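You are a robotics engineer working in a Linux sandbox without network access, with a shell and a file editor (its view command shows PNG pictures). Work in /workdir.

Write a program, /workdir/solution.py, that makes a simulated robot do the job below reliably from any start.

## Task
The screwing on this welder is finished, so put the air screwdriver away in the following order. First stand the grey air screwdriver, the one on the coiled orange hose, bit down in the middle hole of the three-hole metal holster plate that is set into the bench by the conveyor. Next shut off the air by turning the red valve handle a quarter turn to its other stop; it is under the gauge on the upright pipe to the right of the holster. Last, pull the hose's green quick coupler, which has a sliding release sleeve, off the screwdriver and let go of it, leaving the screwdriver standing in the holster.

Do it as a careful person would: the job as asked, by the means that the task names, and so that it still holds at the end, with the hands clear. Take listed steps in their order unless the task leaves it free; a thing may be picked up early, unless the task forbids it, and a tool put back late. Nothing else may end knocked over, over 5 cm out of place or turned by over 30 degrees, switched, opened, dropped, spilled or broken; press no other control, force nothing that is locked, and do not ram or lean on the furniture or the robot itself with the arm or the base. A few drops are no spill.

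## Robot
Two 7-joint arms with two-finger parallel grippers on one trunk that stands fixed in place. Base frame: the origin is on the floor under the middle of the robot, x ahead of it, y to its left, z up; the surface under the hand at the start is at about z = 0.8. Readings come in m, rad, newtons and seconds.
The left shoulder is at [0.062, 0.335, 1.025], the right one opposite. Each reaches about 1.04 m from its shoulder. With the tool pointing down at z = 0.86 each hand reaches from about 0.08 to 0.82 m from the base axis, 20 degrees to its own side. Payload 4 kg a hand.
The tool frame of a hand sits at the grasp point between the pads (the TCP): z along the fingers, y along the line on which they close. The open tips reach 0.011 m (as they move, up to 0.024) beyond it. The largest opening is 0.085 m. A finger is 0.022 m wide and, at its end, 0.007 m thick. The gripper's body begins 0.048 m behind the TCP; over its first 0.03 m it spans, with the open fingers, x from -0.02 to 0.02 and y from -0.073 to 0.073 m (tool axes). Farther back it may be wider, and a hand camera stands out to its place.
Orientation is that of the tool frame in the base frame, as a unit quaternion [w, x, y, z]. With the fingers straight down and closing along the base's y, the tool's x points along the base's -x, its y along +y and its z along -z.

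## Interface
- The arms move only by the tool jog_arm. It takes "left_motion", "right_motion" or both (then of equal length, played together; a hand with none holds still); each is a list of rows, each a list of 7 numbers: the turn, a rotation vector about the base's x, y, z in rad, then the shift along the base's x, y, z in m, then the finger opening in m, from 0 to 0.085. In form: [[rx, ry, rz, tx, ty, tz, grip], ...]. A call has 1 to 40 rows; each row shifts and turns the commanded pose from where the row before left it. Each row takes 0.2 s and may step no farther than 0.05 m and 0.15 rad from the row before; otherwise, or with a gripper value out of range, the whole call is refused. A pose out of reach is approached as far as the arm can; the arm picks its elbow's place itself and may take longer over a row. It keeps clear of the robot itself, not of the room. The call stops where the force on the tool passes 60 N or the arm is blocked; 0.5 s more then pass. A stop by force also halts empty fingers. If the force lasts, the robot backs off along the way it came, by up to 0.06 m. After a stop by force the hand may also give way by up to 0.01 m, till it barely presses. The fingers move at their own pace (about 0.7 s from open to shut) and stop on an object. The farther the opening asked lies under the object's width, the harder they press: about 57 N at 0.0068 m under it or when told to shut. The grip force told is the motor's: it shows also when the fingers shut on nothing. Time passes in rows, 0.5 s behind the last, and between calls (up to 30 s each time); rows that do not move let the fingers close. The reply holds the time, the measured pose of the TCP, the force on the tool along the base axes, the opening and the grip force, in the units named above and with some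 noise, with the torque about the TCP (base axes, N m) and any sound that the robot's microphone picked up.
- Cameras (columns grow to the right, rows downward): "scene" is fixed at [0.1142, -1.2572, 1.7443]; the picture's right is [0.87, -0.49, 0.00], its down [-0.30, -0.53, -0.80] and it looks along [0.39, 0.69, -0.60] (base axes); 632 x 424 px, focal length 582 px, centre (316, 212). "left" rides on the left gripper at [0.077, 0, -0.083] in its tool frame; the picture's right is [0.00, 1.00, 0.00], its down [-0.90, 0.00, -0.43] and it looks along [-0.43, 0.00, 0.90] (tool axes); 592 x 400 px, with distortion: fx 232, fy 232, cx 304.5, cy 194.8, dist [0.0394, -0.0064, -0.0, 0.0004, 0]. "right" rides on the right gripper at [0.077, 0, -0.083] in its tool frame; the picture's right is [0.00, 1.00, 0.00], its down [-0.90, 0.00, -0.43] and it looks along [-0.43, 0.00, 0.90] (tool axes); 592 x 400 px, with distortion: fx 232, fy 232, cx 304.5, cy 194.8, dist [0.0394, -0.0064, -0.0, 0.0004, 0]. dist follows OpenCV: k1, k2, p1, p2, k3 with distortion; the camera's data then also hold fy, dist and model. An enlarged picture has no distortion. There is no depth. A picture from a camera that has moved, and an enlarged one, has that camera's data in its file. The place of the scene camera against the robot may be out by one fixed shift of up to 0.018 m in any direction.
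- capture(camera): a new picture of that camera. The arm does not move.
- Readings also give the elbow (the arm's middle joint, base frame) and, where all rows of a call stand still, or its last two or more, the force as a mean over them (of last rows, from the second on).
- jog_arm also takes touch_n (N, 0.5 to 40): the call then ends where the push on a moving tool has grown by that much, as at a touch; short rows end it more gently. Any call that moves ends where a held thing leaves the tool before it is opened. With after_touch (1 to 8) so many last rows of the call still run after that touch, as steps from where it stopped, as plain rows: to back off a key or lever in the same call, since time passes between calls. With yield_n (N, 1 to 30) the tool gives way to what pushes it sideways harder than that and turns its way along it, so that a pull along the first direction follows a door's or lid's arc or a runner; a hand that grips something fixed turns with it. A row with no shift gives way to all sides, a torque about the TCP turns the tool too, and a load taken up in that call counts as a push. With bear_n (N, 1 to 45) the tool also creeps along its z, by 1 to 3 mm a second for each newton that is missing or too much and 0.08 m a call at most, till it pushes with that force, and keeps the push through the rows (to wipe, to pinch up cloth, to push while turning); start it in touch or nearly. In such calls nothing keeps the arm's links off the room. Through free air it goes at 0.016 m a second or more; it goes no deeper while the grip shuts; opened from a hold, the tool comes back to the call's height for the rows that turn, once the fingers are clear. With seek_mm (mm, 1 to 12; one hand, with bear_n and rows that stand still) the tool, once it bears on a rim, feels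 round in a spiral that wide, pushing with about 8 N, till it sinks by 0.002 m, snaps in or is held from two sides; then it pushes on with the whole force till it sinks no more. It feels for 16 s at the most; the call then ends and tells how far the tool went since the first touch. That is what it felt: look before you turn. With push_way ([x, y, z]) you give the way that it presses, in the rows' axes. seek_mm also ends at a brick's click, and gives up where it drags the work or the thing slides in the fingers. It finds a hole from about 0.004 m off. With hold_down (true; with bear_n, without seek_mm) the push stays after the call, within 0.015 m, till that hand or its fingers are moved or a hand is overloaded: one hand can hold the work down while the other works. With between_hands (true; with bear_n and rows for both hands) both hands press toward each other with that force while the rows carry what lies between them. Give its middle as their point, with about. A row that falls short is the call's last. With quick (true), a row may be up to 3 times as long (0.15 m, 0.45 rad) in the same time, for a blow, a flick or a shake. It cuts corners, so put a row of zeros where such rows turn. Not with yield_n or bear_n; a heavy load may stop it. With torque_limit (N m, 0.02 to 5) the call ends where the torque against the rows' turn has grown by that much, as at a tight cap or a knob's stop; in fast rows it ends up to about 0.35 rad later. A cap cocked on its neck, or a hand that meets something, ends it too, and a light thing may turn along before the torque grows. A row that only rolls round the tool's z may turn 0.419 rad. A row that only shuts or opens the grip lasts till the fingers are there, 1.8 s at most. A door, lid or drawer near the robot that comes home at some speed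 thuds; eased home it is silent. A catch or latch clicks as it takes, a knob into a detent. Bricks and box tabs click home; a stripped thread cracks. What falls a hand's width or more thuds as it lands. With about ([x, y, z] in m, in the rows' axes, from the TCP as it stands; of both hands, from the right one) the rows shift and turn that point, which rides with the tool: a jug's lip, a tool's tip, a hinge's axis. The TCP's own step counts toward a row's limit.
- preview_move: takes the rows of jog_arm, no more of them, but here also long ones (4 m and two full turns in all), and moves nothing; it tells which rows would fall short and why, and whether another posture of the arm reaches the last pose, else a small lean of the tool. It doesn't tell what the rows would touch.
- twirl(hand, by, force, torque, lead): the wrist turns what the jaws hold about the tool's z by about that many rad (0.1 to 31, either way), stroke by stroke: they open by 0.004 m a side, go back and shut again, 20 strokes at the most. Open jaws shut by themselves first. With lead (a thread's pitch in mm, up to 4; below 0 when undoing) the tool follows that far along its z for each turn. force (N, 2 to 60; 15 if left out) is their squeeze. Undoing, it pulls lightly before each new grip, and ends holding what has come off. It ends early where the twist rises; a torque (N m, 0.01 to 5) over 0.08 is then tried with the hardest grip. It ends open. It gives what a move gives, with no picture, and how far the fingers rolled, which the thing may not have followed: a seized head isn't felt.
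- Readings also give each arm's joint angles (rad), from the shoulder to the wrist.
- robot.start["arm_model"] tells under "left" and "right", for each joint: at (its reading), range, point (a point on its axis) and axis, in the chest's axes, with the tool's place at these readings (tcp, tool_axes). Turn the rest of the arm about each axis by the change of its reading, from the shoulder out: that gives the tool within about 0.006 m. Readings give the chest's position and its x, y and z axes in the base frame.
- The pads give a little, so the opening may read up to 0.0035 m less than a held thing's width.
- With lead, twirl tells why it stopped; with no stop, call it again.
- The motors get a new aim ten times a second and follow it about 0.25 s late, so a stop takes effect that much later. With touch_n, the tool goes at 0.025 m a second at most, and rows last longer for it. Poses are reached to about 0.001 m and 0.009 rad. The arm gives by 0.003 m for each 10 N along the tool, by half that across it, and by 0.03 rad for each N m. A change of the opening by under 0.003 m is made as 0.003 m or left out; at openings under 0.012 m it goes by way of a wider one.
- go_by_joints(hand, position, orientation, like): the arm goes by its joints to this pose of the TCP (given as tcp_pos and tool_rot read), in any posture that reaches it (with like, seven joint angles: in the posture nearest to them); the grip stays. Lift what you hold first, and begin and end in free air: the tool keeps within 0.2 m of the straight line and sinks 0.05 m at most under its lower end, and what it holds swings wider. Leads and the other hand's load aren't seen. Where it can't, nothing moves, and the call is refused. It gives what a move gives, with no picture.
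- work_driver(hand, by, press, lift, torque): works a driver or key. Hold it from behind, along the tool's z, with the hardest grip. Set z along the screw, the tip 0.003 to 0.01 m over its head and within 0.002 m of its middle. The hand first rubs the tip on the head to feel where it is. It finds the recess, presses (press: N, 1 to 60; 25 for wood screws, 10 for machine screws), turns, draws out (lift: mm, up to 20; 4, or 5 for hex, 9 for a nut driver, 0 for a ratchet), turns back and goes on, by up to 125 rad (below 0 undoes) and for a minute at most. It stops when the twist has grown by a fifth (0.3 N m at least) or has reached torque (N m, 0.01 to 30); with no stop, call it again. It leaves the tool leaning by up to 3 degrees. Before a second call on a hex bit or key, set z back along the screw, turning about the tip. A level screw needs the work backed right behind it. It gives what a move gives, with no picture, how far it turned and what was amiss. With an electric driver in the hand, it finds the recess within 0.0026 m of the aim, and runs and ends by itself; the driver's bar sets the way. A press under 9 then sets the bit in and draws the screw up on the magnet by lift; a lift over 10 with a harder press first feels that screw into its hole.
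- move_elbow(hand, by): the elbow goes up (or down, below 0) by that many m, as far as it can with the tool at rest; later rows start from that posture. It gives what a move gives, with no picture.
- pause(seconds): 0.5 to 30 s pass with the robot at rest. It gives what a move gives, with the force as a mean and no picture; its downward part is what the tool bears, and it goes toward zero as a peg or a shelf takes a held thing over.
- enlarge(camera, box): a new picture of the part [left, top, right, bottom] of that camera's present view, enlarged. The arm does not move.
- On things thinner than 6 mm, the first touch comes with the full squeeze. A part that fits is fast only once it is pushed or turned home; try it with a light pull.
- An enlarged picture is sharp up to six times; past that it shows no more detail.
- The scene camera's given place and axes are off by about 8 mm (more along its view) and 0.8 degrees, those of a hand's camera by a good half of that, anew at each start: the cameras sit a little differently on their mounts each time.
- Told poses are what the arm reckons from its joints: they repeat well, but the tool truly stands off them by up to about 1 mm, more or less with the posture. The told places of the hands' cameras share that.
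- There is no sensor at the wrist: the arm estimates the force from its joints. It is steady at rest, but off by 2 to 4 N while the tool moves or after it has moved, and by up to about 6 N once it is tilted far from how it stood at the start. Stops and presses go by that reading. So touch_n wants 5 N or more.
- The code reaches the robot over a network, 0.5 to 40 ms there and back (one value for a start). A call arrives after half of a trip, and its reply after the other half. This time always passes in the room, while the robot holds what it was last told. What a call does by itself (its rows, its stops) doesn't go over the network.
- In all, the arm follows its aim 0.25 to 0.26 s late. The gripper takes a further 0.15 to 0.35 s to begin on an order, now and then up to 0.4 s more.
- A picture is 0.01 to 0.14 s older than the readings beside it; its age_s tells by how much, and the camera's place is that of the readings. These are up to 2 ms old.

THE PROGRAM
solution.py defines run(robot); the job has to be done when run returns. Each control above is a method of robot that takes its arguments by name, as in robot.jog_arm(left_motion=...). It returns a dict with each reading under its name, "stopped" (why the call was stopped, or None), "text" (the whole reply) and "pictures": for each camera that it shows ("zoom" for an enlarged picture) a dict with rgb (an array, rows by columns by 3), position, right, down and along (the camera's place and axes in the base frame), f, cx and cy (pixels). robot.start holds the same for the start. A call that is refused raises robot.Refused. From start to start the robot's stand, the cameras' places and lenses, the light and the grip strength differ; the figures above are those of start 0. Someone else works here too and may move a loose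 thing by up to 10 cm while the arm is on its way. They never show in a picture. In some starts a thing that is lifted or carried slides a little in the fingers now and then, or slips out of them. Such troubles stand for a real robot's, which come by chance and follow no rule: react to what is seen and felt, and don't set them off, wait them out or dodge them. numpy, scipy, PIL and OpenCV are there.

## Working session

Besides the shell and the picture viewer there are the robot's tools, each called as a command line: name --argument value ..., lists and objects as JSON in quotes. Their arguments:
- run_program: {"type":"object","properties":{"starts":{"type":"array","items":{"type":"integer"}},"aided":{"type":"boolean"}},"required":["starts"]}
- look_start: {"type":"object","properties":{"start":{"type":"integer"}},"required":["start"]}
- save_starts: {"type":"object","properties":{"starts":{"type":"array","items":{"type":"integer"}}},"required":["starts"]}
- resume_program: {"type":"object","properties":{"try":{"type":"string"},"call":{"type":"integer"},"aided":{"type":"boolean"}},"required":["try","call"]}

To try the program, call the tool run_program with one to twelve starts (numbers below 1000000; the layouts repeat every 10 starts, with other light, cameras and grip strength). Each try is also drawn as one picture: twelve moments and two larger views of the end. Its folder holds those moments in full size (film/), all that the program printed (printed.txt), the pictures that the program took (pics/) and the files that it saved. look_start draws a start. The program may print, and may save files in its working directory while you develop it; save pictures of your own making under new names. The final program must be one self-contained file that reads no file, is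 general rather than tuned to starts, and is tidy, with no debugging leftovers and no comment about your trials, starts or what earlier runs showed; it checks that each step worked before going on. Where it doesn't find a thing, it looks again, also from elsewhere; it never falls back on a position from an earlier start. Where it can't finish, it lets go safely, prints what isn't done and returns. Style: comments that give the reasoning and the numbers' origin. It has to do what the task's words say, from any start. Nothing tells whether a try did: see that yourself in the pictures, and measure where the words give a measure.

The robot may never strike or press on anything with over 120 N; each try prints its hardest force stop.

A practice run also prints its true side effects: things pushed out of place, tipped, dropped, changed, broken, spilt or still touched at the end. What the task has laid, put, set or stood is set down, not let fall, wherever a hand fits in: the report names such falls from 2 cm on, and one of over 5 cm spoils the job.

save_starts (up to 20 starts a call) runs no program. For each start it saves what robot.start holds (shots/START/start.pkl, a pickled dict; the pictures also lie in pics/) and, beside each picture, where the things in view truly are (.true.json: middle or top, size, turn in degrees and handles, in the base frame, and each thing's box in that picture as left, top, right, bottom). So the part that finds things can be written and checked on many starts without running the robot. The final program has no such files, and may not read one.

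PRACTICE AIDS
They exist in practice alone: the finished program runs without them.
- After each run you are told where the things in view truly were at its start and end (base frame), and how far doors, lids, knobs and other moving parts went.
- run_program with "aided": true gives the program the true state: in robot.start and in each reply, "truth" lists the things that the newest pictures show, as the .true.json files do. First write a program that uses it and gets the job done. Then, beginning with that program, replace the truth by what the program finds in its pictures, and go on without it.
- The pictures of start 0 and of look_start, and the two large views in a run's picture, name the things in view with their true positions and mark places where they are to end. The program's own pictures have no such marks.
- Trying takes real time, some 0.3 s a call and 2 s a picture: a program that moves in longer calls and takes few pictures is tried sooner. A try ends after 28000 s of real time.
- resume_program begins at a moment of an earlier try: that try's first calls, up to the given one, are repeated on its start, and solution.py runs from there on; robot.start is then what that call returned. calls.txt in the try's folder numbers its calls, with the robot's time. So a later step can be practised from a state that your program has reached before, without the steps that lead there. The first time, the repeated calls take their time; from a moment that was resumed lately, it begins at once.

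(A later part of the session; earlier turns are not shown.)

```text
truly, at the start (base frame, m): air screwdriver middle [0.74, -0.181, 0.819], turned 23.0 degrees; driver holster top [0.62, -0.495, 0.755], turned -90.0 degrees; red air valve middle [0.586, -0.703, 0.94], turned to 90.0 degrees (shut 0.0, open 90.0); green quick coupler middle [0.787, -0.28, 0.818], turned 23.0 degrees; first spare panel arc force wire connector middle [0.277, -0.635, 1.054], turned -136.0 degrees; first spare panel lamp wire connector middle [0.26, -0.588, 1.009], turned -117.0 degrees; first spare panel lamp twisted wires middle [0.257, -0.622, 1.002]; first spare panel arc force twisted wires middle [0.265, -0.65, 1.018]; first spare panel current twisted wires middle [0.231, -0.666, 1.015]; first spare panel meter twisted wires middle [0.29, -0.71, 1.044]; first spare panel current wire connector middle [0.227, -0.702, 1.022], turned -109.0 degrees; bare chassis fan rotor middle [0.434, -0.626, 0.923], turned to -0.0 degrees (shut 0.0, open 360.0); current knob middle [0.787, -0.146, 0.96], turned to 0.0 degrees (shut -135.0, open 135.0); current twisted wires middle [0.82, -0.128, 1.015]; driver bit middle [0.694, -0.064, 0.818], slid to 0.0 (shut 0.0, open 0.003); current wire connector middle [0.819, -0.164, 1.022], turned -105.0 degrees
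truly, at the end (base frame, m): air screwdriver middle [0.622, -0.497, 0.835], turned 122.0 degrees; driver holster top [0.62, -0.495, 0.755], turned -90.0 degrees; red air valve middle [0.586, -0.75, 0.987], turned to -0.0 degrees (shut 0.0, open 90.0); green quick coupler middle [0.768, -0.234, 0.813], turned -17.0 degrees; brass nut middle [0.54, 0.33, 0.807], turned -80.0 degrees; hex bolt middle [0.545, 0.345, 0.808], turned -109.0 degrees; hex bolt middle [0.56, 0.325, 0.808], turned -74.0 degrees; red bolt tray middle [0.569, 0.338, 0.811], turned -91.0 degrees; hex bolt middle [0.58, 0.346, 0.808], turned 155.0 degrees; brass nut middle [0.569, 0.353, 0.807], turned 172.0 degrees; hex bolt middle [0.595, 0.335, 0.808], turned 149.0 degrees; spade terminal middle [0.608, 0.262, 0.803], turned 135.0 degrees; driver direction switch middle [0.611, -0.472, 0.89], turned to 0.0 degrees (shut 0.0, open 90.0); bare chassis fan rotor middle [0.434, -0.626, 0.923], turned to -0.0 degrees (shut 0.0, open 360.0); sleeved lead connector middle [0.612, 0.189, 0.803], turned 162.0 degrees; fan rotor middle [0.806, 0.173, 0.923], turned to -0.0 degrees (shut 0.0, open 360.0)
truly, parts that move: red air valve turns from 0 (shut) to 90 (open) degrees: 90 at the start, -0 to 90 on the way, -0 at the end; bare chassis fan rotor turns from 0 (shut) to 360 (open) degrees: -0 at the start, -0 to -0 on the way, -0 at the end; current knob turns from -135 (shut) to 135 (open) degrees: 0 at the start, 0 to 0 on the way, 0 at the end; driver bit slides from 0 (shut) to 3 (open) mm: 0 at the start, 0 to 0 on the way, -0 at the end; fan rotor turns from 0 (shut) to 360 (open) degrees: -0 at the start, -0 to -0 on the way, -0 at the end; bare chassis breaker toggle turns from -25 (shut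) to 25 (open) degrees: -25 at the start, -25 to -25 on the way, -25 at the end; right pallet stop turns from 0 (shut) to 175 (open) degrees: -0 at the start, -0 to -0 on the way, -0 at the end; driver direction switch turns from 0 (shut) to 90 (open) degrees: 0 at the start, 0 to 0 on the way, 0 at the end
Done: finding the holster and the valve.
Done: standing the screwdriver in the holster.
Done: shutting off the air.
Done: pulling off the coupler.

start 64454: the program ran to its end; ended at 189 s after 96 calls; force stops 0; side effects: none; picture: runs/026_start64454/film.png
truly, at the start (base frame, m): air screwdriver middle [0.74, -0.081, 0.819], turned 23.0 degrees; red air valve middle [0.586, -0.603, 0.94], turned to 90.0 degrees (shut 0.0, open 90.0); green quick coupler middle [0.787, -0.18, 0.818], turned 23.0 degrees; first spare panel arc force wire connector middle [0.277, -0.535, 1.054], turned -136.0 degrees; first spare panel meter twisted wires middle [0.29, -0.61, 1.044]; first spare panel arc force twisted wires middle [0.265, -0.55, 1.018]; first spare panel lamp wire connector middle [0.26, -0.488, 1.009], turned -117.0 degrees; first spare panel lamp twisted wires middle [0.257, -0.522, 1.002]; first spare panel meter wire connector middle [0.367, -0.687, 1.06], turned 164.0 degrees; first spare panel current twisted wires middle [0.231, -0.566, 1.015]; bare chassis fan rotor middle [0.434, -0.526, 0.923], turned to -0.0 degrees (shut 0.0, open 360.0); first spare panel arc force knob middle [0.264, -0.582, 0.96], turned to 0.0 degrees (shut -135.0, open 135.0); first spare panel current knob middle [0.197, -0.582, 0.96], turned to 0.0 degrees (shut -135.0, open 135.0); bare chassis middle [0.428, -0.66, 0.91], turned -90.0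 degrees; front panel middle [0.23, -0.562, 0.905], turned -90.0 degrees; bare chassis breaker toggle middle [0.435, -0.501, 0.838], turned to -25.0 degrees (shut -25.0, open 25.0)
truly, at the end (base frame, m): air screwdriver middle [0.621, -0.397, 0.835], turned 97.0 degrees; driver holster top [0.62, -0.395, 0.755], turned -90.0 degrees; red air valve middle [0.586, -0.65, 0.987], turned to -0.0 degrees (shut 0.0, open 90.0); green quick coupler middle [0.762, -0.136, 0.813], turned -15.0 degrees; first spare panel lamp wire connector middle [0.26, -0.488, 1.009], turned -117.0 degrees; first spare panel lamp twisted wires middle [0.257, -0.522, 1.002]; first spare panel arc force twisted wires middle [0.265, -0.55, 1.018]; first spare panel meter twisted wires middle [0.29, -0.61, 1.044]; bare chassis fan rotor middle [0.434, -0.526, 0.923], turned to -0.0 degrees (shut 0.0, open 360.0); first spare panel current twisted wires middle [0.231, -0.566, 1.015]; gauge needle middle [0.587, -0.654, 1.092], turned to -0.0 degrees (shut 0.0, open 163.0); first spare panel arc force knob middle [0.264, -0.582, 0.96], turned to 0.0 degrees (shut -135.0, open 135.0); driver direction switch middle [0.622, -0.37, 0.89], turned to 0.0 degrees (shut 0.0, open 90.0); sleeved lead connector middle [0.612, 0.289, 0.803], turned 163.0 degrees; hex bolt middle [0.56, 0.425, 0.808], turned -74.0 degrees; brass nut middle [0.54, 0.43, 0.807], turned -80.0 degrees
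truly, parts that move: red air valve turns from 0 (shut) to 90 (open) degrees: 90 at the start, -0 to 90 on the way, -0 at the end; bare chassis fan rotor turns from 0 (shut) to 360 (open) degrees: -0 at the start, -0 to -0 on the way, -0 at the end; first spare panel arc force knob turns from -135 (shut) to 135 (open) degrees: 0 at the start, 0 to 0 on the way, 0 at the end; first spare panel current knob turns from -135 (shut) to 135 (open) degrees: 0 at the start, 0 to 0 on the way, 0 at the end; bare chassis breaker toggle turns from -25 (shut) to 25 (open) degrees: -25 at the start, -25 to -25 on the way, -25 at the end; gauge needle turns from 0 (shut) to 163 (open) degrees: 162 at the start, -0 to 162 on the way, -0 at the end; right pallet stop turns from 0 (shut) to 175 (open) degrees: -0 at the start, -0 to -0 on the way, -0 at the end; driver direction switch turns from 0 (shut) to 90 (open) degrees: 0 at the start, 0 to 0 on the way, 0 at the end
Done: finding the holster and the valve.
Done: standing the screwdriver in the holster.
Done: shutting off the air.
Done: pulling off the coupler.

start 65565: the program ran to its end; ended at 194 s after 91 calls; force stops 0; side effects: none; picture: runs/026_start65565/film.png
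truly, at the start (base frame, m): air screwdriver middle [0.74, -0.131, 0.819], turned 23.0 degrees; red air valve middle [0.586, -0.653, 0.94], turned to 90.0 degrees (shut 0.0, open 90.0); green quick coupler middle [0.787, -0.23, 0.818], turned 23.0 degrees; first spare panel arc force wire connector middle [0.277, -0.585, 1.054], turned -136.0 degrees; first spare panel lamp wire connector middle [0.26, -0.538, 1.009], turned -117.0 degrees; first spare panel arc force twisted wires middle [0.265, -0.6, 1.018]; first spare panel meter twisted wires middle [0.29, -0.66, 1.044]; first spare panel lamp twisted wires middle [0.257, -0.572, 1.002]; first spare panel current twisted wires middle [0.231, -0.616, 1.015]; first spare panel meter wire connector middle [0.367, -0.737, 1.06], turned 164.0 degrees; first spare panel current wire connector middle [0.227, -0.652, 1.022], turned -109.0 degrees; bare chassis fan rotor middle [0.434, -0.576, 0.923], turned to -0.0 degrees (shut 0.0, open 360.0); front panel middle [0.23, -0.612, 0.905], turned -90.0 degrees; bare chassis middle [0.428, -0.71, 0.91], turned -90.0 degrees; bare chassis breaker toggle middle [0.435, -0.551, 0.838], turned to -25.0 degrees (shut -25.0, open 25.0); current knob middle [0.787, -0.096, 0.96], turned to 0.0 degrees (shut -135.0, open 135.0)
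truly, at the end (base frame, m): air screwdriver middle [0.621, -0.448, 0.835], turned 119.0 degrees; driver holster top [0.62, -0.445, 0.755], turned -90.0 degrees; red air valve middle [0.586, -0.7, 0.987], turned to -0.0 degrees (shut 0.0, open 90.0); green quick coupler middle [0.772, -0.185, 0.813], turned -19.0 degrees; first spare panel arc force wire connector middle [0.277, -0.585, 1.054], turned -136.0 degrees; first spare panel lamp wire connector middle [0.26, -0.538, 1.009], turned -117.0 degrees; first spare panel lamp twisted wires middle [0.257, -0.572, 1.002]; first spare panel arc force twisted wires middle [0.265, -0.6, 1.018]; bare chassis fan rotor middle [0.434, -0.576, 0.923], turned to -0.0 degrees (shut 0.0, open 360.0); first spare panel meter twisted wires middle [0.29, -0.66, 1.044]; brass nut middle [0.54, 0.38, 0.807], turned -80.0 degrees; hex bolt middle [0.56, 0.375, 0.808], turned -74.0 degrees; hex bolt middle [0.545, 0.395, 0.808], turned -109.0 degrees; red bolt tray middle [0.569, 0.388, 0.811], turned -91.0 degrees; driver direction switch middle [0.612, -0.422, 0.89], turned to 0.0 degrees (shut 0.0, open 90.0); hex bolt middle [0.58, 0.396, 0.808], turned 155.0 degrees
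truly, parts that move: red air valve turns from 0 (shut) to 90 (open) degrees: 90 at the start, -0 to 90 on the way, -0 at the end; bare chassis fan rotor turns from 0 (shut) to 360 (open) degrees: -0 at the start, -0 to -0 on the way, -0 at the end; bare chassis breaker toggle turns from -25 (shut) to 25 (open) degrees: -25 at the start, -25 to -25 on the way, -25 at the end; current knob turns from -135 (shut) to 135 (open) degrees: 0 at the start, 0 to 0 on the way, 0 at the end; gauge needle turns from 0 (shut) to 163 (open) degrees: 162 at the start, -0 to 162 on the way, -0 at the end; right pallet stop turns from 0 (shut) to 175 (open) degrees: -0 at the start, -0 to -0 on the way, -0 at the end; driver direction switch turns from 0 (shut) to 90 (open) degrees: 0 at the start, 0 to 0 on the way, 0 at the end; coupler sleeve slides from 0 (shut) to 4 (open) mm: -0 at the start, -0 to 4 on the way, -0 at the end
Done: finding the holster and the valve.
Done: standing the screwdriver in the holster.
Done: shutting off the air.
Done: pulling off the coupler.

start 66676: the program ran to its end; ended at 191 s after 96 calls; force stops 0; side effects: none; picture: runs/026_start66676/film.png
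truly, at the start (base frame, m): air screwdriver middle [0.74, -0.181, 0.819], turned 23.0 degrees; driver holster top [0.62, -0.495, 0.755], turned -90.0 degrees; red air valve middle [0.586, -0.703, 0.94], turned to 90.0 degrees (shut 0.0, open 90.0); green quick coupler middle [0.787, -0.28, 0.818], turned 23.0 degrees; first spare panel arc force wire connector middle [0.277, -0.635, 1.054], turned -136.0 degrees; first spare panel lamp wire connector middle [0.26, -0.588, 1.009], turned -117.0 degrees; first spare panel lamp twisted wires middle [0.257, -0.622, 1.002]; first spare panel arc force twisted wires middle [0.265, -0.65, 1.018]; bare chassis fan rotor middle [0.434, -0.626, 0.923], turned to -0.0 degrees (shut 0.0, open 360.0); first spare panel meter twisted wires middle [0.29, -0.71, 1.044]; first spare panel current twisted wires middle [0.231, -0.666, 1.015]; first spare panel arc force knob middle [0.264, -0.682, 0.96], turned to 0.0 degrees (shut -135.0, open 135.0); first spare panel current wire connector middle [0.227, -0.702, 1.022], turned -109.0 degrees; bare chassis breaker toggle middle [0.435, -0.601, 0.838], turned to -25.0 degrees (shut -25.0, open 25.0); first spare panel meter wire connector middle [0.367, -0.787, 1.06], turned 164.0 degrees; gauge needle middle [0.587, -0.744, 1.079], turned to 162.0 degrees (shut 0.0, open 163.0)
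truly, at the end (base frame, m): air screwdriver middle [0.62, -0.499, 0.835], turned 121.0 degrees; driver holster top [0.62, -0.495, 0.755], turned -90.0 degrees; red air valve middle [0.586, -0.75, 0.987], turned to 0.0 degrees (shut 0.0, open 90.0); green quick coupler middle [0.766, -0.237, 0.813], turned -17.0 degrees; first spare panel lamp wire connector middle [0.26, -0.588, 1.009], turned -117.0 degrees; first spare panel arc force wire connector middle [0.277, -0.635, 1.054], turned -136.0 degrees; brass nut middle [0.54, 0.33, 0.807], turned -80.0 degrees; hex bolt middle [0.545, 0.345, 0.808], turned -109.0 degrees; hex bolt middle [0.56, 0.325, 0.808], turned -74.0 degrees; red bolt tray middle [0.569, 0.338, 0.811], turned -91.0 degrees; hex bolt middle [0.58, 0.346, 0.808], turned 155.0 degrees; brass nut middle [0.569, 0.353, 0.807], turned 172.0 degrees; hex bolt middle [0.595, 0.335, 0.808], turned 149.0 degrees; first spare panel lamp twisted wires middle [0.257, -0.622, 1.002]; first spare panel arc force twisted wires middle [0.265, -0.65, 1.018]; spade terminal middle [0.607, 0.263, 0.803], turned 135.0 degrees
truly, parts that move: red air valve turns from 0 (shut) to 90 (open) degrees: 90 at the start, -0 to 90 on the way, 0 at the end; bare chassis fan rotor turns from 0 (shut) to 360 (open) degrees: -0 at the start, -0 to -0 on the way, -0 at the end; first spare panel arc force knob turns from -135 (shut) to 135 (open) degrees: 0 at the start, 0 to 0 on the way, 0 at the end; bare chassis breaker toggle turns from -25 (shut) to 25 (open) degrees: -25 at the start, -25 to -25 on the way, -25 at the end; gauge needle turns from 0 (shut) to 163 (open) degrees: 162 at the start, -0 to 162 on the way, -0 at the end; right pallet stop turns from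 0 (shut) to 175 (open) degrees: -0 at the start, -0 to -0 on the way, -0 at the end; coupler sleeve slides from 0 (shut) to 4 (open) mm: -0 at the start, -0 to 4 on the way, -0 at the end; driver direction switch turns from 0 (shut) to 90 (open) degrees: 0 at the start, 0 to 0 on the way, 0 at the end
Done: finding the holster and the valve.
Done: standing the screwdriver in the holster.
Done: shutting off the air.
Done: pulling off the coupler.

start 67787: the program ran to its end; ended at 191 s after 90 calls; force stops 0; side effects: none; picture: runs/026_start67787/film.png
truly, at the start (base frame, m): air screwdriver middle [0.74, -0.081, 0.819], turned 23.0 degrees; red air valve middle [0.586, -0.603, 0.94], turned to 90.0 degrees (shut 0.0, open 90.0); green quick coupler middle [0.788, -0.18, 0.818], turned 23.0 degrees; first spare panel arc force wire connector middle [0.278, -0.535, 1.054], turned -136.0 degrees; first spare panel lamp wire connector middle [0.26, -0.488, 1.009], turned -117.0 degrees; first spare panel arc force twisted wires middle [0.265, -0.549, 1.018]; first spare panel meter twisted wires middle [0.29, -0.61, 1.044]; first spare panel lamp twisted wires middle [0.257, -0.522, 1.002]; first spare panel current twisted wires middle [0.231, -0.566, 1.015]; first spare panel meter wire connector middle [0.367, -0.687, 1.06], turned 164.0 degrees; first spare panel arc force knob middle [0.264, -0.582, 0.96], turned to 0.0 degrees (shut -135.0, open 135.0); gauge needle middle [0.588, -0.644, 1.079], turned to 162.0 degrees (shut 0.0, open 163.0); first spare panel current knob middle [0.197, -0.582, 0.96], turned to 0.0 degrees (shut -135.0, open 135.0); bare chassis middle [0.428, -0.66, 0.91], turned -90.0 degrees; front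 panel middle [0.23, -0.562, 0.905], turned -90.0 degrees; bare chassis breaker toggle middle [0.435, -0.501, 0.838], turned to -25.0 degrees (shut -25.0, open 25.0)
truly, at the end (base frame, m): air screwdriver middle [0.62, -0.398, 0.835], turned 118.0 degrees; driver holster top [0.62, -0.395, 0.755], turned -90.0 degrees; red air valve middle [0.586, -0.65, 0.987], turned to -0.0 degrees (shut 0.0, open 90.0); green quick coupler middle [0.768, -0.137, 0.813], turned -17.0 degrees; first spare panel arc force wire connector middle [0.278, -0.535, 1.054], turned -136.0 degrees; first spare panel lamp twisted wires middle [0.257, -0.522, 1.002]; first spare panel arc force twisted wires middle [0.265, -0.549, 1.018]; first spare panel meter twisted wires middle [0.29, -0.61, 1.044]; bare chassis fan rotor middle [0.434, -0.526, 0.923], turned to -0.0 degrees (shut 0.0, open 360.0); first spare panel current twisted wires middle [0.231, -0.566, 1.015]; gauge needle middle [0.588, -0.654, 1.092], turned to -0.0 degrees (shut 0.0, open 163.0); first spare panel meter wire connector middle [0.367, -0.687, 1.06], turned 164.0 degrees; driver direction switch middle [0.611, -0.373, 0.89], turned to 0.0 degrees (shut 0.0, open 90.0); first spare panel arc force knob middle [0.264, -0.582, 0.96], turned to 0.0 degrees (shut -135.0, open 135.0); sleeved lead connector middle [0.611, 0.289, 0.803], turned 163.0 degrees; hex bolt middle [0.56, 0.425, 0.808], turned -74.0 degrees
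truly, parts that move: red air valve turns from 0 (shut) to 90 (open) degrees: 90 at the start, -0 to 90 on the way, -0 at the end; first spare panel arc force knob turns from -135 (shut) to 135 (open) degrees: 0 at the start, 0 to 0 on the way, 0 at the end; gauge needle turns from 0 (shut) to 163 (open) degrees: 162 at the start, -0 to 162 on the way, -0 at the end; first spare panel current knob turns from -135 (shut) to 135 (open) degrees: 0 at the start, 0 to 0 on the way, 0 at the end; bare chassis breaker toggle turns from -25 (shut) to 25 (open) degrees: -25 at the start, -25 to -25 on the way, -25 at the end; bare chassis fan rotor turns from 0 (shut) to 360 (open) degrees: -0 at the start, -0 to -0 on the way, -0 at the end; right pallet stop turns from 0 (shut) to 175 (open) degrees: -0 at the start, -0 to -0 on the way, -0 at the end; coupler sleeve slides from 0 (shut) to 4 (open) mm: -0 at the start, -0 to 4 on the way, -0 at the end
Done: finding the holster and the valve.
Done: standing the screwdriver in the holster.
Done: shutting off the air.
Done: pulling off the coupler.

start 68898: the program ran to its end; ended at 189 s after 93 calls; force stops 0; side effects: none; picture: runs/026_start68898/film.png
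truly, at the start (base frame, m): air screwdriver middle [0.74, -0.131, 0.819], turned 23.0 degrees; red air valve middle [0.586, -0.653, 0.94], turned to 90.0 degrees (shut 0.0, open 90.0); green quick coupler middle [0.788, -0.23, 0.818], turned 23.0 degrees; first spare panel arc force wire connector middle [0.278, -0.585, 1.054], turned -136.0 degrees; first spare panel lamp wire connector middle [0.26, -0.538, 1.009], turned -117.0 degrees; first spare panel lamp twisted wires middle [0.257, -0.572, 1.002]; first spare panel arc force twisted wires middle [0.265, -0.599, 1.018]; first spare panel current twisted wires middle [0.231, -0.616, 1.015]; first spare panel meter twisted wires middle [0.29, -0.66, 1.044]; first spare panel current wire connector middle [0.227, -0.652, 1.022], turned -109.0 degrees; first spare panel arc force knob middle [0.264, -0.632, 0.96], turned to 0.0 degrees (shut -135.0, open 135.0); bare chassis fan rotor middle [0.434, -0.576, 0.923], turned to -0.0 degrees (shut 0.0, open 360.0); first spare panel meter wire connector middle [0.367, -0.737, 1.06], turned 164.0 degrees; first spare panel current knob middle [0.197, -0.632, 0.96], turned to 0.0 degrees (shut -135.0, open 135.0); front panel middle [0.23, -0.612, 0.905], turned -90.0 degrees; bare chassis breaker toggle middle [0.435, -0.551, 0.838], turned to -25.0 degrees (shut -25.0, open 25.0)
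truly, at the end (base frame, m): air screwdriver middle [0.62, -0.446, 0.835], turned 93.0 degrees; driver holster top [0.62, -0.445, 0.755], turned -90.0 degrees; red air valve middle [0.586, -0.7, 0.987], turned to -0.0 degrees (shut 0.0, open 90.0); green quick coupler middle [0.766, -0.187, 0.813], turned -19.0 degrees; first spare panel arc force wire connector middle [0.278, -0.585, 1.054], turned -136.0 degrees; first spare panel lamp twisted wires middle [0.257, -0.572, 1.002]; first spare panel arc force twisted wires middle [0.265, -0.599, 1.018]; bare chassis fan rotor middle [0.434, -0.576, 0.923], turned to -0.0 degrees (shut 0.0, open 360.0); first spare panel meter twisted wires middle [0.29, -0.66, 1.044]; brass nut middle [0.54, 0.38, 0.807], turned -80.0 degrees; hex bolt middle [0.56, 0.375, 0.808], turned -74.0 degrees; first spare panel current twisted wires middle [0.231, -0.616, 1.015]; hex bolt middle [0.545, 0.395, 0.808], turned -109.0 degrees; red bolt tray middle [0.569, 0.388, 0.811], turned -91.0 degrees; hex bolt middle [0.58, 0.396, 0.808], turned 155.0 degrees; hex bolt middle [0.595, 0.385, 0.808], turned 149.0 degrees
truly, parts that move: red air valve turns from 0 (shut) to 90 (open) degrees: 90 at the start, -0 to 90 on the way, -0 at the end; first spare panel arc force knob turns from -135 (shut) to 135 (open) degrees: 0 at the start, 0 to 0 on the way, 0 at the end; bare chassis fan rotor turns from 0 (shut) to 360 (open) degrees: -0 at the start, -0 to -0 on the way, -0 at the end; first spare panel current knob turns from -135 (shut) to 135 (open) degrees: 0 at the start, 0 to 0 on the way, 0 at the end; bare chassis breaker toggle turns from -25 (shut) to 25 (open) degrees: -25 at the start, -25 to -25 on the way, -25 at the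 end; gauge needle turns from 0 (shut) to 163 (open) degrees: 162 at the start, -0 to 162 on the way, -0 at the end; right pallet stop turns from 0 (shut) to 175 (open) degrees: -0 at the start, -0 to -0 on the way, -0 at the end; coupler sleeve slides from 0 (shut) to 4 (open) mm: -0 at the start, -0 to 4 on the way, -0 at the end
Done: finding the holster and the valve.
Done: standing the screwdriver in the holster.
Done: shutting off the air.
Done: pulling off the coupler.

start 69909: the program ran to its end; ended at 198 s after 91 calls; force stops 0; side effects: none; picture: runs/026_start69909/film.png
truly, at the start (base frame, m): air screwdriver middle [0.74, -0.081, 0.819], turned 23.0 degrees; red air valve middle [0.586, -0.603, 0.94], turned to 90.0 degrees (shut 0.0, open 90.0); green quick coupler middle [0.787, -0.18, 0.818], turned 23.0 degrees; first spare panel arc force wire connector middle [0.277, -0.535, 1.054], turned -136.0 degrees; first spare panel lamp wire connector middle [0.26, -0.488, 1.009], turned -117.0 degrees; bare chassis fan rotor middle [0.434, -0.526, 0.923], turned to -0.0 degrees (shut 0.0, open 360.0); first spare panel arc force twisted wires middle [0.265, -0.55, 1.018]; first spare panel lamp twisted wires middle [0.257, -0.522, 1.002]; bare chassis breaker toggle middle [0.435, -0.501, 0.838], turned to -25.0 degrees (shut -25.0, open 25.0); bare chassis middle [0.428, -0.66, 0.91], turned -90.0 degrees; front panel middle [0.23, -0.562, 0.905], turned -90.0 degrees; connector housing middle [0.578, -0.22, 0.808], turned -25.0 degrees; connector housing middle [0.612, -0.22, 0.808], turned -60.0 degrees; red connector tray middle [0.595, -0.202, 0.811], turned -88.0 degrees; connector housing middle [0.578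, -0.186, 0.808], turned -56.0 degrees; capacitor board middle [0.23, -0.73, 0.825], turned -87.0 degrees
truly, at the end (base frame, m): air screwdriver middle [0.621, -0.397, 0.835], turned 98.0 degrees; driver holster top [0.62, -0.395, 0.755], turned -90.0 degrees; red air valve middle [0.586, -0.65, 0.987], turned to -0.0 degrees (shut 0.0, open 90.0); green quick coupler middle [0.765, -0.135, 0.813], turned -17.0 degrees; first spare panel arc force wire connector middle [0.277, -0.535, 1.054], turned -136.0 degrees; first spare panel lamp wire connector middle [0.26, -0.488, 1.009], turned -117.0 degrees; first spare panel lamp twisted wires middle [0.257, -0.522, 1.002]; first spare panel arc force twisted wires middle [0.265, -0.55, 1.018]; first spare panel meter twisted wires middle [0.29, -0.61, 1.044]; bare chassis fan rotor middle [0.434, -0.526, 0.923], turned to -0.0 degrees (shut 0.0, open 360.0); gauge needle middle [0.587, -0.654, 1.092], turned to -0.0 degrees (shut 0.0, open 163.0); driver direction switch middle [0.622, -0.37, 0.89], turned to 0.0 degrees (shut 0.0, open 90.0); sleeved lead connector middle [0.612, 0.289, 0.803], turned 163.0 degrees; hex bolt middle [0.56, 0.425, 0.808], turned -74.0 degrees; brass nut middle [0.54, 0.43, 0.807], turned -80.0 degrees; spade terminal middle [0.607, 0.363, 0.803], turned 135.0 degrees
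truly, parts that move: red air valve turns from 0 (shut) to 90 (open) degrees: 90 at the start, -0 to 90 on the way, -0 at the end; bare chassis fan rotor turns from 0 (shut) to 360 (open) degrees: -0 at the start, -0 to -0 on the way, -0 at the end; bare chassis breaker toggle turns from -25 (shut) to 25 (open) degrees: -25 at the start, -25 to -25 on the way, -25 at the end; fan rotor turns from 0 (shut) to 360 (open) degrees: -0 at the start, -0 to -0 on the way, -0 at the end; gauge needle turns from 0 (shut) to 163 (open) degrees: 162 at the start, -0 to 162 on the way, -0 at the end; right pallet stop turns from 0 (shut) to 175 (open) degrees: -0 at the start, -0 to -0 on the way, -0 at the end; coupler sleeve slides from 0 (shut) to 4 (open) mm: -0 at the start, -0 to 4 on the way, -0 at the end; driver direction switch turns from 0 (shut) to 90 (open) degrees: 0 at the start, 0 to 0 on the way, 0 at the end
Done: finding the holster and the valve.
Done: standing the screwdriver in the holster.
Done: shutting off the air.
Done: pulling off the coupler.

start 70013: the program ran to its end; ended at 193 s after 94 calls; force stops 0; side effects: none; picture: runs/026_start70013/film.png
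truly, at the start (base frame, m): air screwdriver middle [0.74, -0.181, 0.819], turned 23.0 degrees; red air valve middle [0.586, -0.703, 0.94], turned to 90.0 degrees (shut 0.0, open 90.0); green quick coupler middle [0.787, -0.28, 0.818], turned 23.0 degrees; bare chassis fan rotor middle [0.434, -0.626, 0.923], turned to -0.0 degrees (shut 0.0, open 360.0); first spare panel meter twisted wires middle [0.29, -0.71, 1.044]; first spare panel current twisted wires middle [0.231, -0.666, 1.015]; bare chassis breaker toggle middle [0.435, -0.601, 0.838], turned to -25.0 degrees (shut -25.0, open 25.0); bare chassis middle [0.428, -0.76, 0.91], turned -90.0 degrees; front panel middle [0.23, -0.662, 0.905], turned -90.0 degrees; connector housing middle [0.578, -0.32, 0.808], turned -25.0 degrees; connector housing middle [0.578, -0.286, 0.808], turned -56.0 degrees; connector housing middle [0.612, -0.32, 0.808], turned -60.0 degrees; red connector tray middle [0.595, -0.302, 0.811], turned -88.0 degrees; connector housing middle [0.612, -0.286, 0.808], turned 44.0 degrees
truly, at the end (base frame, m): air screwdriver middle [0.621, -0.497, 0.835], turned 94.0 degrees; driver holster top [0.62, -0.495, 0.755], turned -90.0 degrees; red air valve middle [0.586, -0.75, 0.987], turned to -0.0 degrees (shut 0.0, open 90.0); green quick coupler middle [0.766, -0.245, 0.813], turned -18.0 degrees; brass nut middle [0.54, 0.33, 0.807], turned -80.0 degrees; hex bolt middle [0.545, 0.345, 0.808], turned -109.0 degrees; hex bolt middle [0.56, 0.325, 0.808], turned -74.0 degrees; red bolt tray middle [0.569, 0.338, 0.811], turned -91.0 degrees; hex bolt middle [0.58, 0.346, 0.808], turned 155.0 degrees; brass nut middle [0.569, 0.353, 0.807], turned 172.0 degrees; hex bolt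 middle [0.595, 0.335, 0.808], turned 149.0 degrees; spade terminal middle [0.607, 0.263, 0.803], turned 135.0 degrees; driver direction switch middle [0.623, -0.47, 0.89], turned to 0.0 degrees (shut 0.0, open 90.0); bare chassis fan rotor middle [0.434, -0.626, 0.923], turned to -0.0 degrees (shut 0.0, open 360.0); sleeved lead connector middle [0.611, 0.189, 0.803], turned 163.0 degrees; fan rotor middle [0.806, 0.173, 0.923], turned to -0.0 degrees (shut 0.0, open 360.0)
truly, parts that move: red air valve turns from 0 (shut) to 90 (open) degrees: 90 at the start, -0 to 90 on the way, -0 at the end; bare chassis fan rotor turns from 0 (shut) to 360 (open) degrees: -0 at the start, -0 to -0 on the way, -0 at the end; bare chassis breaker toggle turns from -25 (shut) to 25 (open) degrees: -25 at the start, -25 to -25 on the way, -25 at the end; fan rotor turns from 0 (shut) to 360 (open) degrees: -0 at the start, -0 to -0 on the way, -0 at the end; right pallet stop turns from 0 (shut) to 175 (open) degrees: -0 at the start, -0 to -0 on the way, -0 at the end; driver direction switch turns from 0 (shut) to 90 (open) degrees: 0 at the start, 0 to 0 on the way, 0 at the end; coupler sleeve slides from 0 (shut) to 4 (open) mm: -0 at the start, -0 to 4 on the way, -0 at the end; current knob turns from -135 (shut) to 135 (open) degrees: 0 at the start, 0 to 0 on the way, 0 at the end
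Done: finding the holster and the valve.
Done: standing the screwdriver in the holster.
Done: shutting off the air.
Done: pulling off the coupler.

start 71127: the program ran to its end; ended at 184 s after 93 calls; force stops 0; side effects: none; picture: runs/026_start71127/film.png
truly, at the start (base frame, m): air screwdriver middle [0.74, -0.081, 0.819], turned 23.0 degrees; red air valve middle [0.586, -0.603, 0.94], turned to 90.0 degrees (shut 0.0, open 90.0); green quick coupler middle [0.787, -0.18, 0.818], turned 23.0 degrees; first spare panel arc force wire connector middle [0.277, -0.535, 1.054], turned -136.0 degrees; first spare panel arc force twisted wires middle [0.265, -0.55, 1.018]; first spare panel lamp twisted wires middle [0.257, -0.522, 1.002]; first spare panel meter twisted wires middle [0.29, -0.61, 1.044]; bare chassis fan rotor middle [0.434, -0.526, 0.923], turned to -0.0 degrees (shut 0.0, open 360.0); bare chassis breaker toggle middle [0.435, -0.501, 0.838], turned to -25.0 degrees (shut -25.0, open 25.0); bare chassis middle [0.428, -0.66, 0.91], turned -90.0 degrees; front panel middle [0.23, -0.562, 0.905], turned -90.0 degrees; current wire connector middle [0.819, -0.064, 1.022], turned -105.0 degrees; current knob middle [0.787, -0.046, 0.96], turned to 0.0 degrees (shut -135.0, open 135.0); current twisted wires middle [0.82, -0.028, 1.015]; connector housing middle [0.578, -0.186, 0.808], turned -56.0 degrees; connector housing middle [0.612, -0.186, 0.808], turned 44.0 degrees
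truly, at the end (base frame, m): air screwdriver middle [0.622, -0.399, 0.835], turned 119.0 degrees; driver holster top [0.62, -0.395, 0.755], turned -90.0 degrees; red air valve middle [0.586, -0.65, 0.987], turned to -0.0 degrees (shut 0.0, open 90.0); green quick coupler middle [0.769, -0.134, 0.813], turned -17.0 degrees; first spare panel arc force wire connector middle [0.277, -0.535, 1.054], turned -136.0 degrees; first spare panel lamp twisted wires middle [0.257, -0.522, 1.002]; first spare panel arc force twisted wires middle [0.265, -0.55, 1.018]; first spare panel meter twisted wires middle [0.29, -0.61, 1.044]; bare chassis fan rotor middle [0.434, -0.526, 0.923], turned to -0.0 degrees (shut 0.0, open 360.0); first spare panel current twisted wires middle [0.231, -0.566, 1.015]; gauge needle middle [0.587, -0.654, 1.092], turned to -0.0 degrees (shut 0.0, open 163.0); first spare panel meter wire connector middle [0.367, -0.687, 1.06], turned 164.0 degrees; driver direction switch middle [0.612, -0.373, 0.89], turned to 0.0 degrees (shut 0.0, open 90.0); sleeved lead connector middle [0.612, 0.289, 0.803], turned 163.0 degrees; hex bolt middle [0.56, 0.425, 0.808], turned -74.0 degrees; brass nut middle [0.54, 0.43, 0.807], turned -80.0 degrees
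truly, parts that move: red air valve turns from 0 (shut) to 90 (open) degrees: 90 at the start, -0 to 90 on the way, -0 at the end; bare chassis fan rotor turns from 0 (shut) to 360 (open) degrees: -0 at the start, -0 to -0 on the way, -0 at the end; bare chassis breaker toggle turns from -25 (shut) to 25 (open) degrees: -25 at the start, -25 to -25 on the way, -25 at the end; current knob turns from -135 (shut) to 135 (open) degrees: 0 at the start, 0 to 0 on the way, 0 at the end; fan rotor turns from 0 (shut) to 360 (open) degrees: -0 at the start, -0 to -0 on the way, -0 at the end; gauge needle turns from 0 (shut) to 163 (open) degrees: 162 at the start, -0 to 162 on the way, -0 at the end; right pallet stop turns from 0 (shut) to 175 (open) degrees: -0 at the start, -0 to -0 on the way, -0 at the end; driver direction switch turns from 0 (shut) to 90 (open) degrees: 0 at the start, 0 to 0 on the way, 0 at the end
Done: finding the holster and the valve.
Done: standing the screwdriver in the holster.
Done: shutting off the air.
Done: pulling off the coupler.
```

```bash
cd /workdir; cmp solution.py main.py && echo same; wc -l solution.py; ls -d runs/026_* ; ls runs/026_*60010* ; ls runs/026_*60010*/pics | tail -5; for d in runs/026_*; do echo "$d seek=$(grep -c seek $d/calls.txt)"; done
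```

```text
same
897 solution.py
runs/026_start60010
runs/026_start61121
runs/026_start62232
runs/026_start63343
runs/026_start64454
runs/026_start65565
runs/026_start66676
runs/026_start67787
runs/026_start68898
runs/026_start69909
runs/026_start70013
runs/026_start71127
calls.txt
film
film.png
pics
printed.txt
solution.py
114_right.png
115_right.json
115_right.png
116_zoom.json
116_zoom.png
runs/026_start60010 seek=0
runs/026_start61121 seek=0
runs/026_start62232 seek=0
runs/026_start63343 seek=0
runs/026_start64454 seek=0
runs/026_start65565 seek=0
runs/026_start66676 seek=0
runs/026_start67787 seek=0
runs/026_start68898 seek=0
runs/026_start69909 seek=0
runs/026_start70013 seek=0
runs/026_start71127 seek=0
```

```bash
cd /workdir; ls runs/026_start60010/film; head -50 runs/026_start60010/calls.txt | cut -c1-200; cat runs/026_start60010/printed.txt; for d in runs/026_*; do cmp $d/solution.py solution.py; done
```

```text
00_0s.png
01_34s.png
02_45s.png
03_66s.png
04_83s.png
05_99s.png
06_112s.png
07_125s.png
08_142s.png
09_171s.png
10_190s.png
11_201s.png
1 2.6 s jog_arm
2 21.3 s go_by_joints
3 23.7 s jog_arm
4 33.6 s go_by_joints
5 34.4 s jog_arm
6 34.4 s capture
7 34.6 s enlarge
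8 36.9 s jog_arm
9 37.0 s capture
10 37.0 s enlarge
11 39.3 s jog_arm
12 39.3 s capture
13 39.4 s enlarge
14 41.6 s jog_arm
15 41.6 s capture
16 41.7 s enlarge
17 44.9 s jog_arm
18 44.9 s capture
19 45.1 s enlarge
20 48.0 s jog_arm
21 48.0 s capture
22 48.1 s enlarge
23 51.0 s jog_arm
24 51.0 s capture
25 51.1 s enlarge
26 52.2 s jog_arm
27 55.2 s jog_arm
28 55.2 s capture
29 57.3 s jog_arm
30 59.3 s jog_arm
31 65.7 s jog_arm
32 65.7 s capture
33 65.8 s enlarge
34 68.0 s jog_arm
35 68.1 s capture
36 68.2 s enlarge
37 70.1 s jog_arm
38 75.4 s jog_arm
39 82.5 s jog_arm
40 83.9 s jog_arm
41 85.0 s jog_arm
42 85.1 s capture
43 85.1 s enlarge
44 88.4 s jog_arm
45 98.9 s go_by_joints
46 103.5 s go_by_joints
47 104.6 s jog_arm
48 104.6 s capture
49 104.7 s enlarge
50 106.8 s jog_arm
Done: finding the holster and the valve.
Done: standing the screwdriver in the holster.
Done: shutting off the air.
Done: pulling off the coupler.
```

```bash
cd /workdir; python3 -c "
import glob
from PIL import Image, ImageDraw
ds=sorted(glob.glob('runs/026_*'))
ims=[]
for d in ds:
    f=sorted(glob.glob(d+'/film/*.png'))[-1]
    im=Image.open(f).convert('RGB'); ims.append((d,im))
print(ims[0][1].size)
w,h=ims[0][1].size
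s=min(1,640/w); w,h=int(w*s),int(h*s)
M=Image.new('RGB',(w*3,h*4))
for i,(d,im) in enumerate(ims):
    im=im.resize((w,h)); ImageDraw.Draw(im).text((5,h-14),d,fill='yellow'); M.paste(im,((i%3)*w,(i//3)*h))
M.save('/tmp/end26.png')
ims=[]
for d in ds:
    f=sorted(glob.glob(d+'/pics/*_right.png'))[-1]
    ims.append((d,Image.open(f).convert('RGB')))
w,h=ims[0][1].size
M=Image.new('RGB',(w*3,h*4))
for i,(d,im) in enumerate(ims):
    ImageDraw.Draw(im).text((5,h-14),d,fill='yellow'); M.paste(im,((i%3)*w,(i//3)*h))
M.save('/tmp/end26r.png')
"
```

```text
(640, 400)
```

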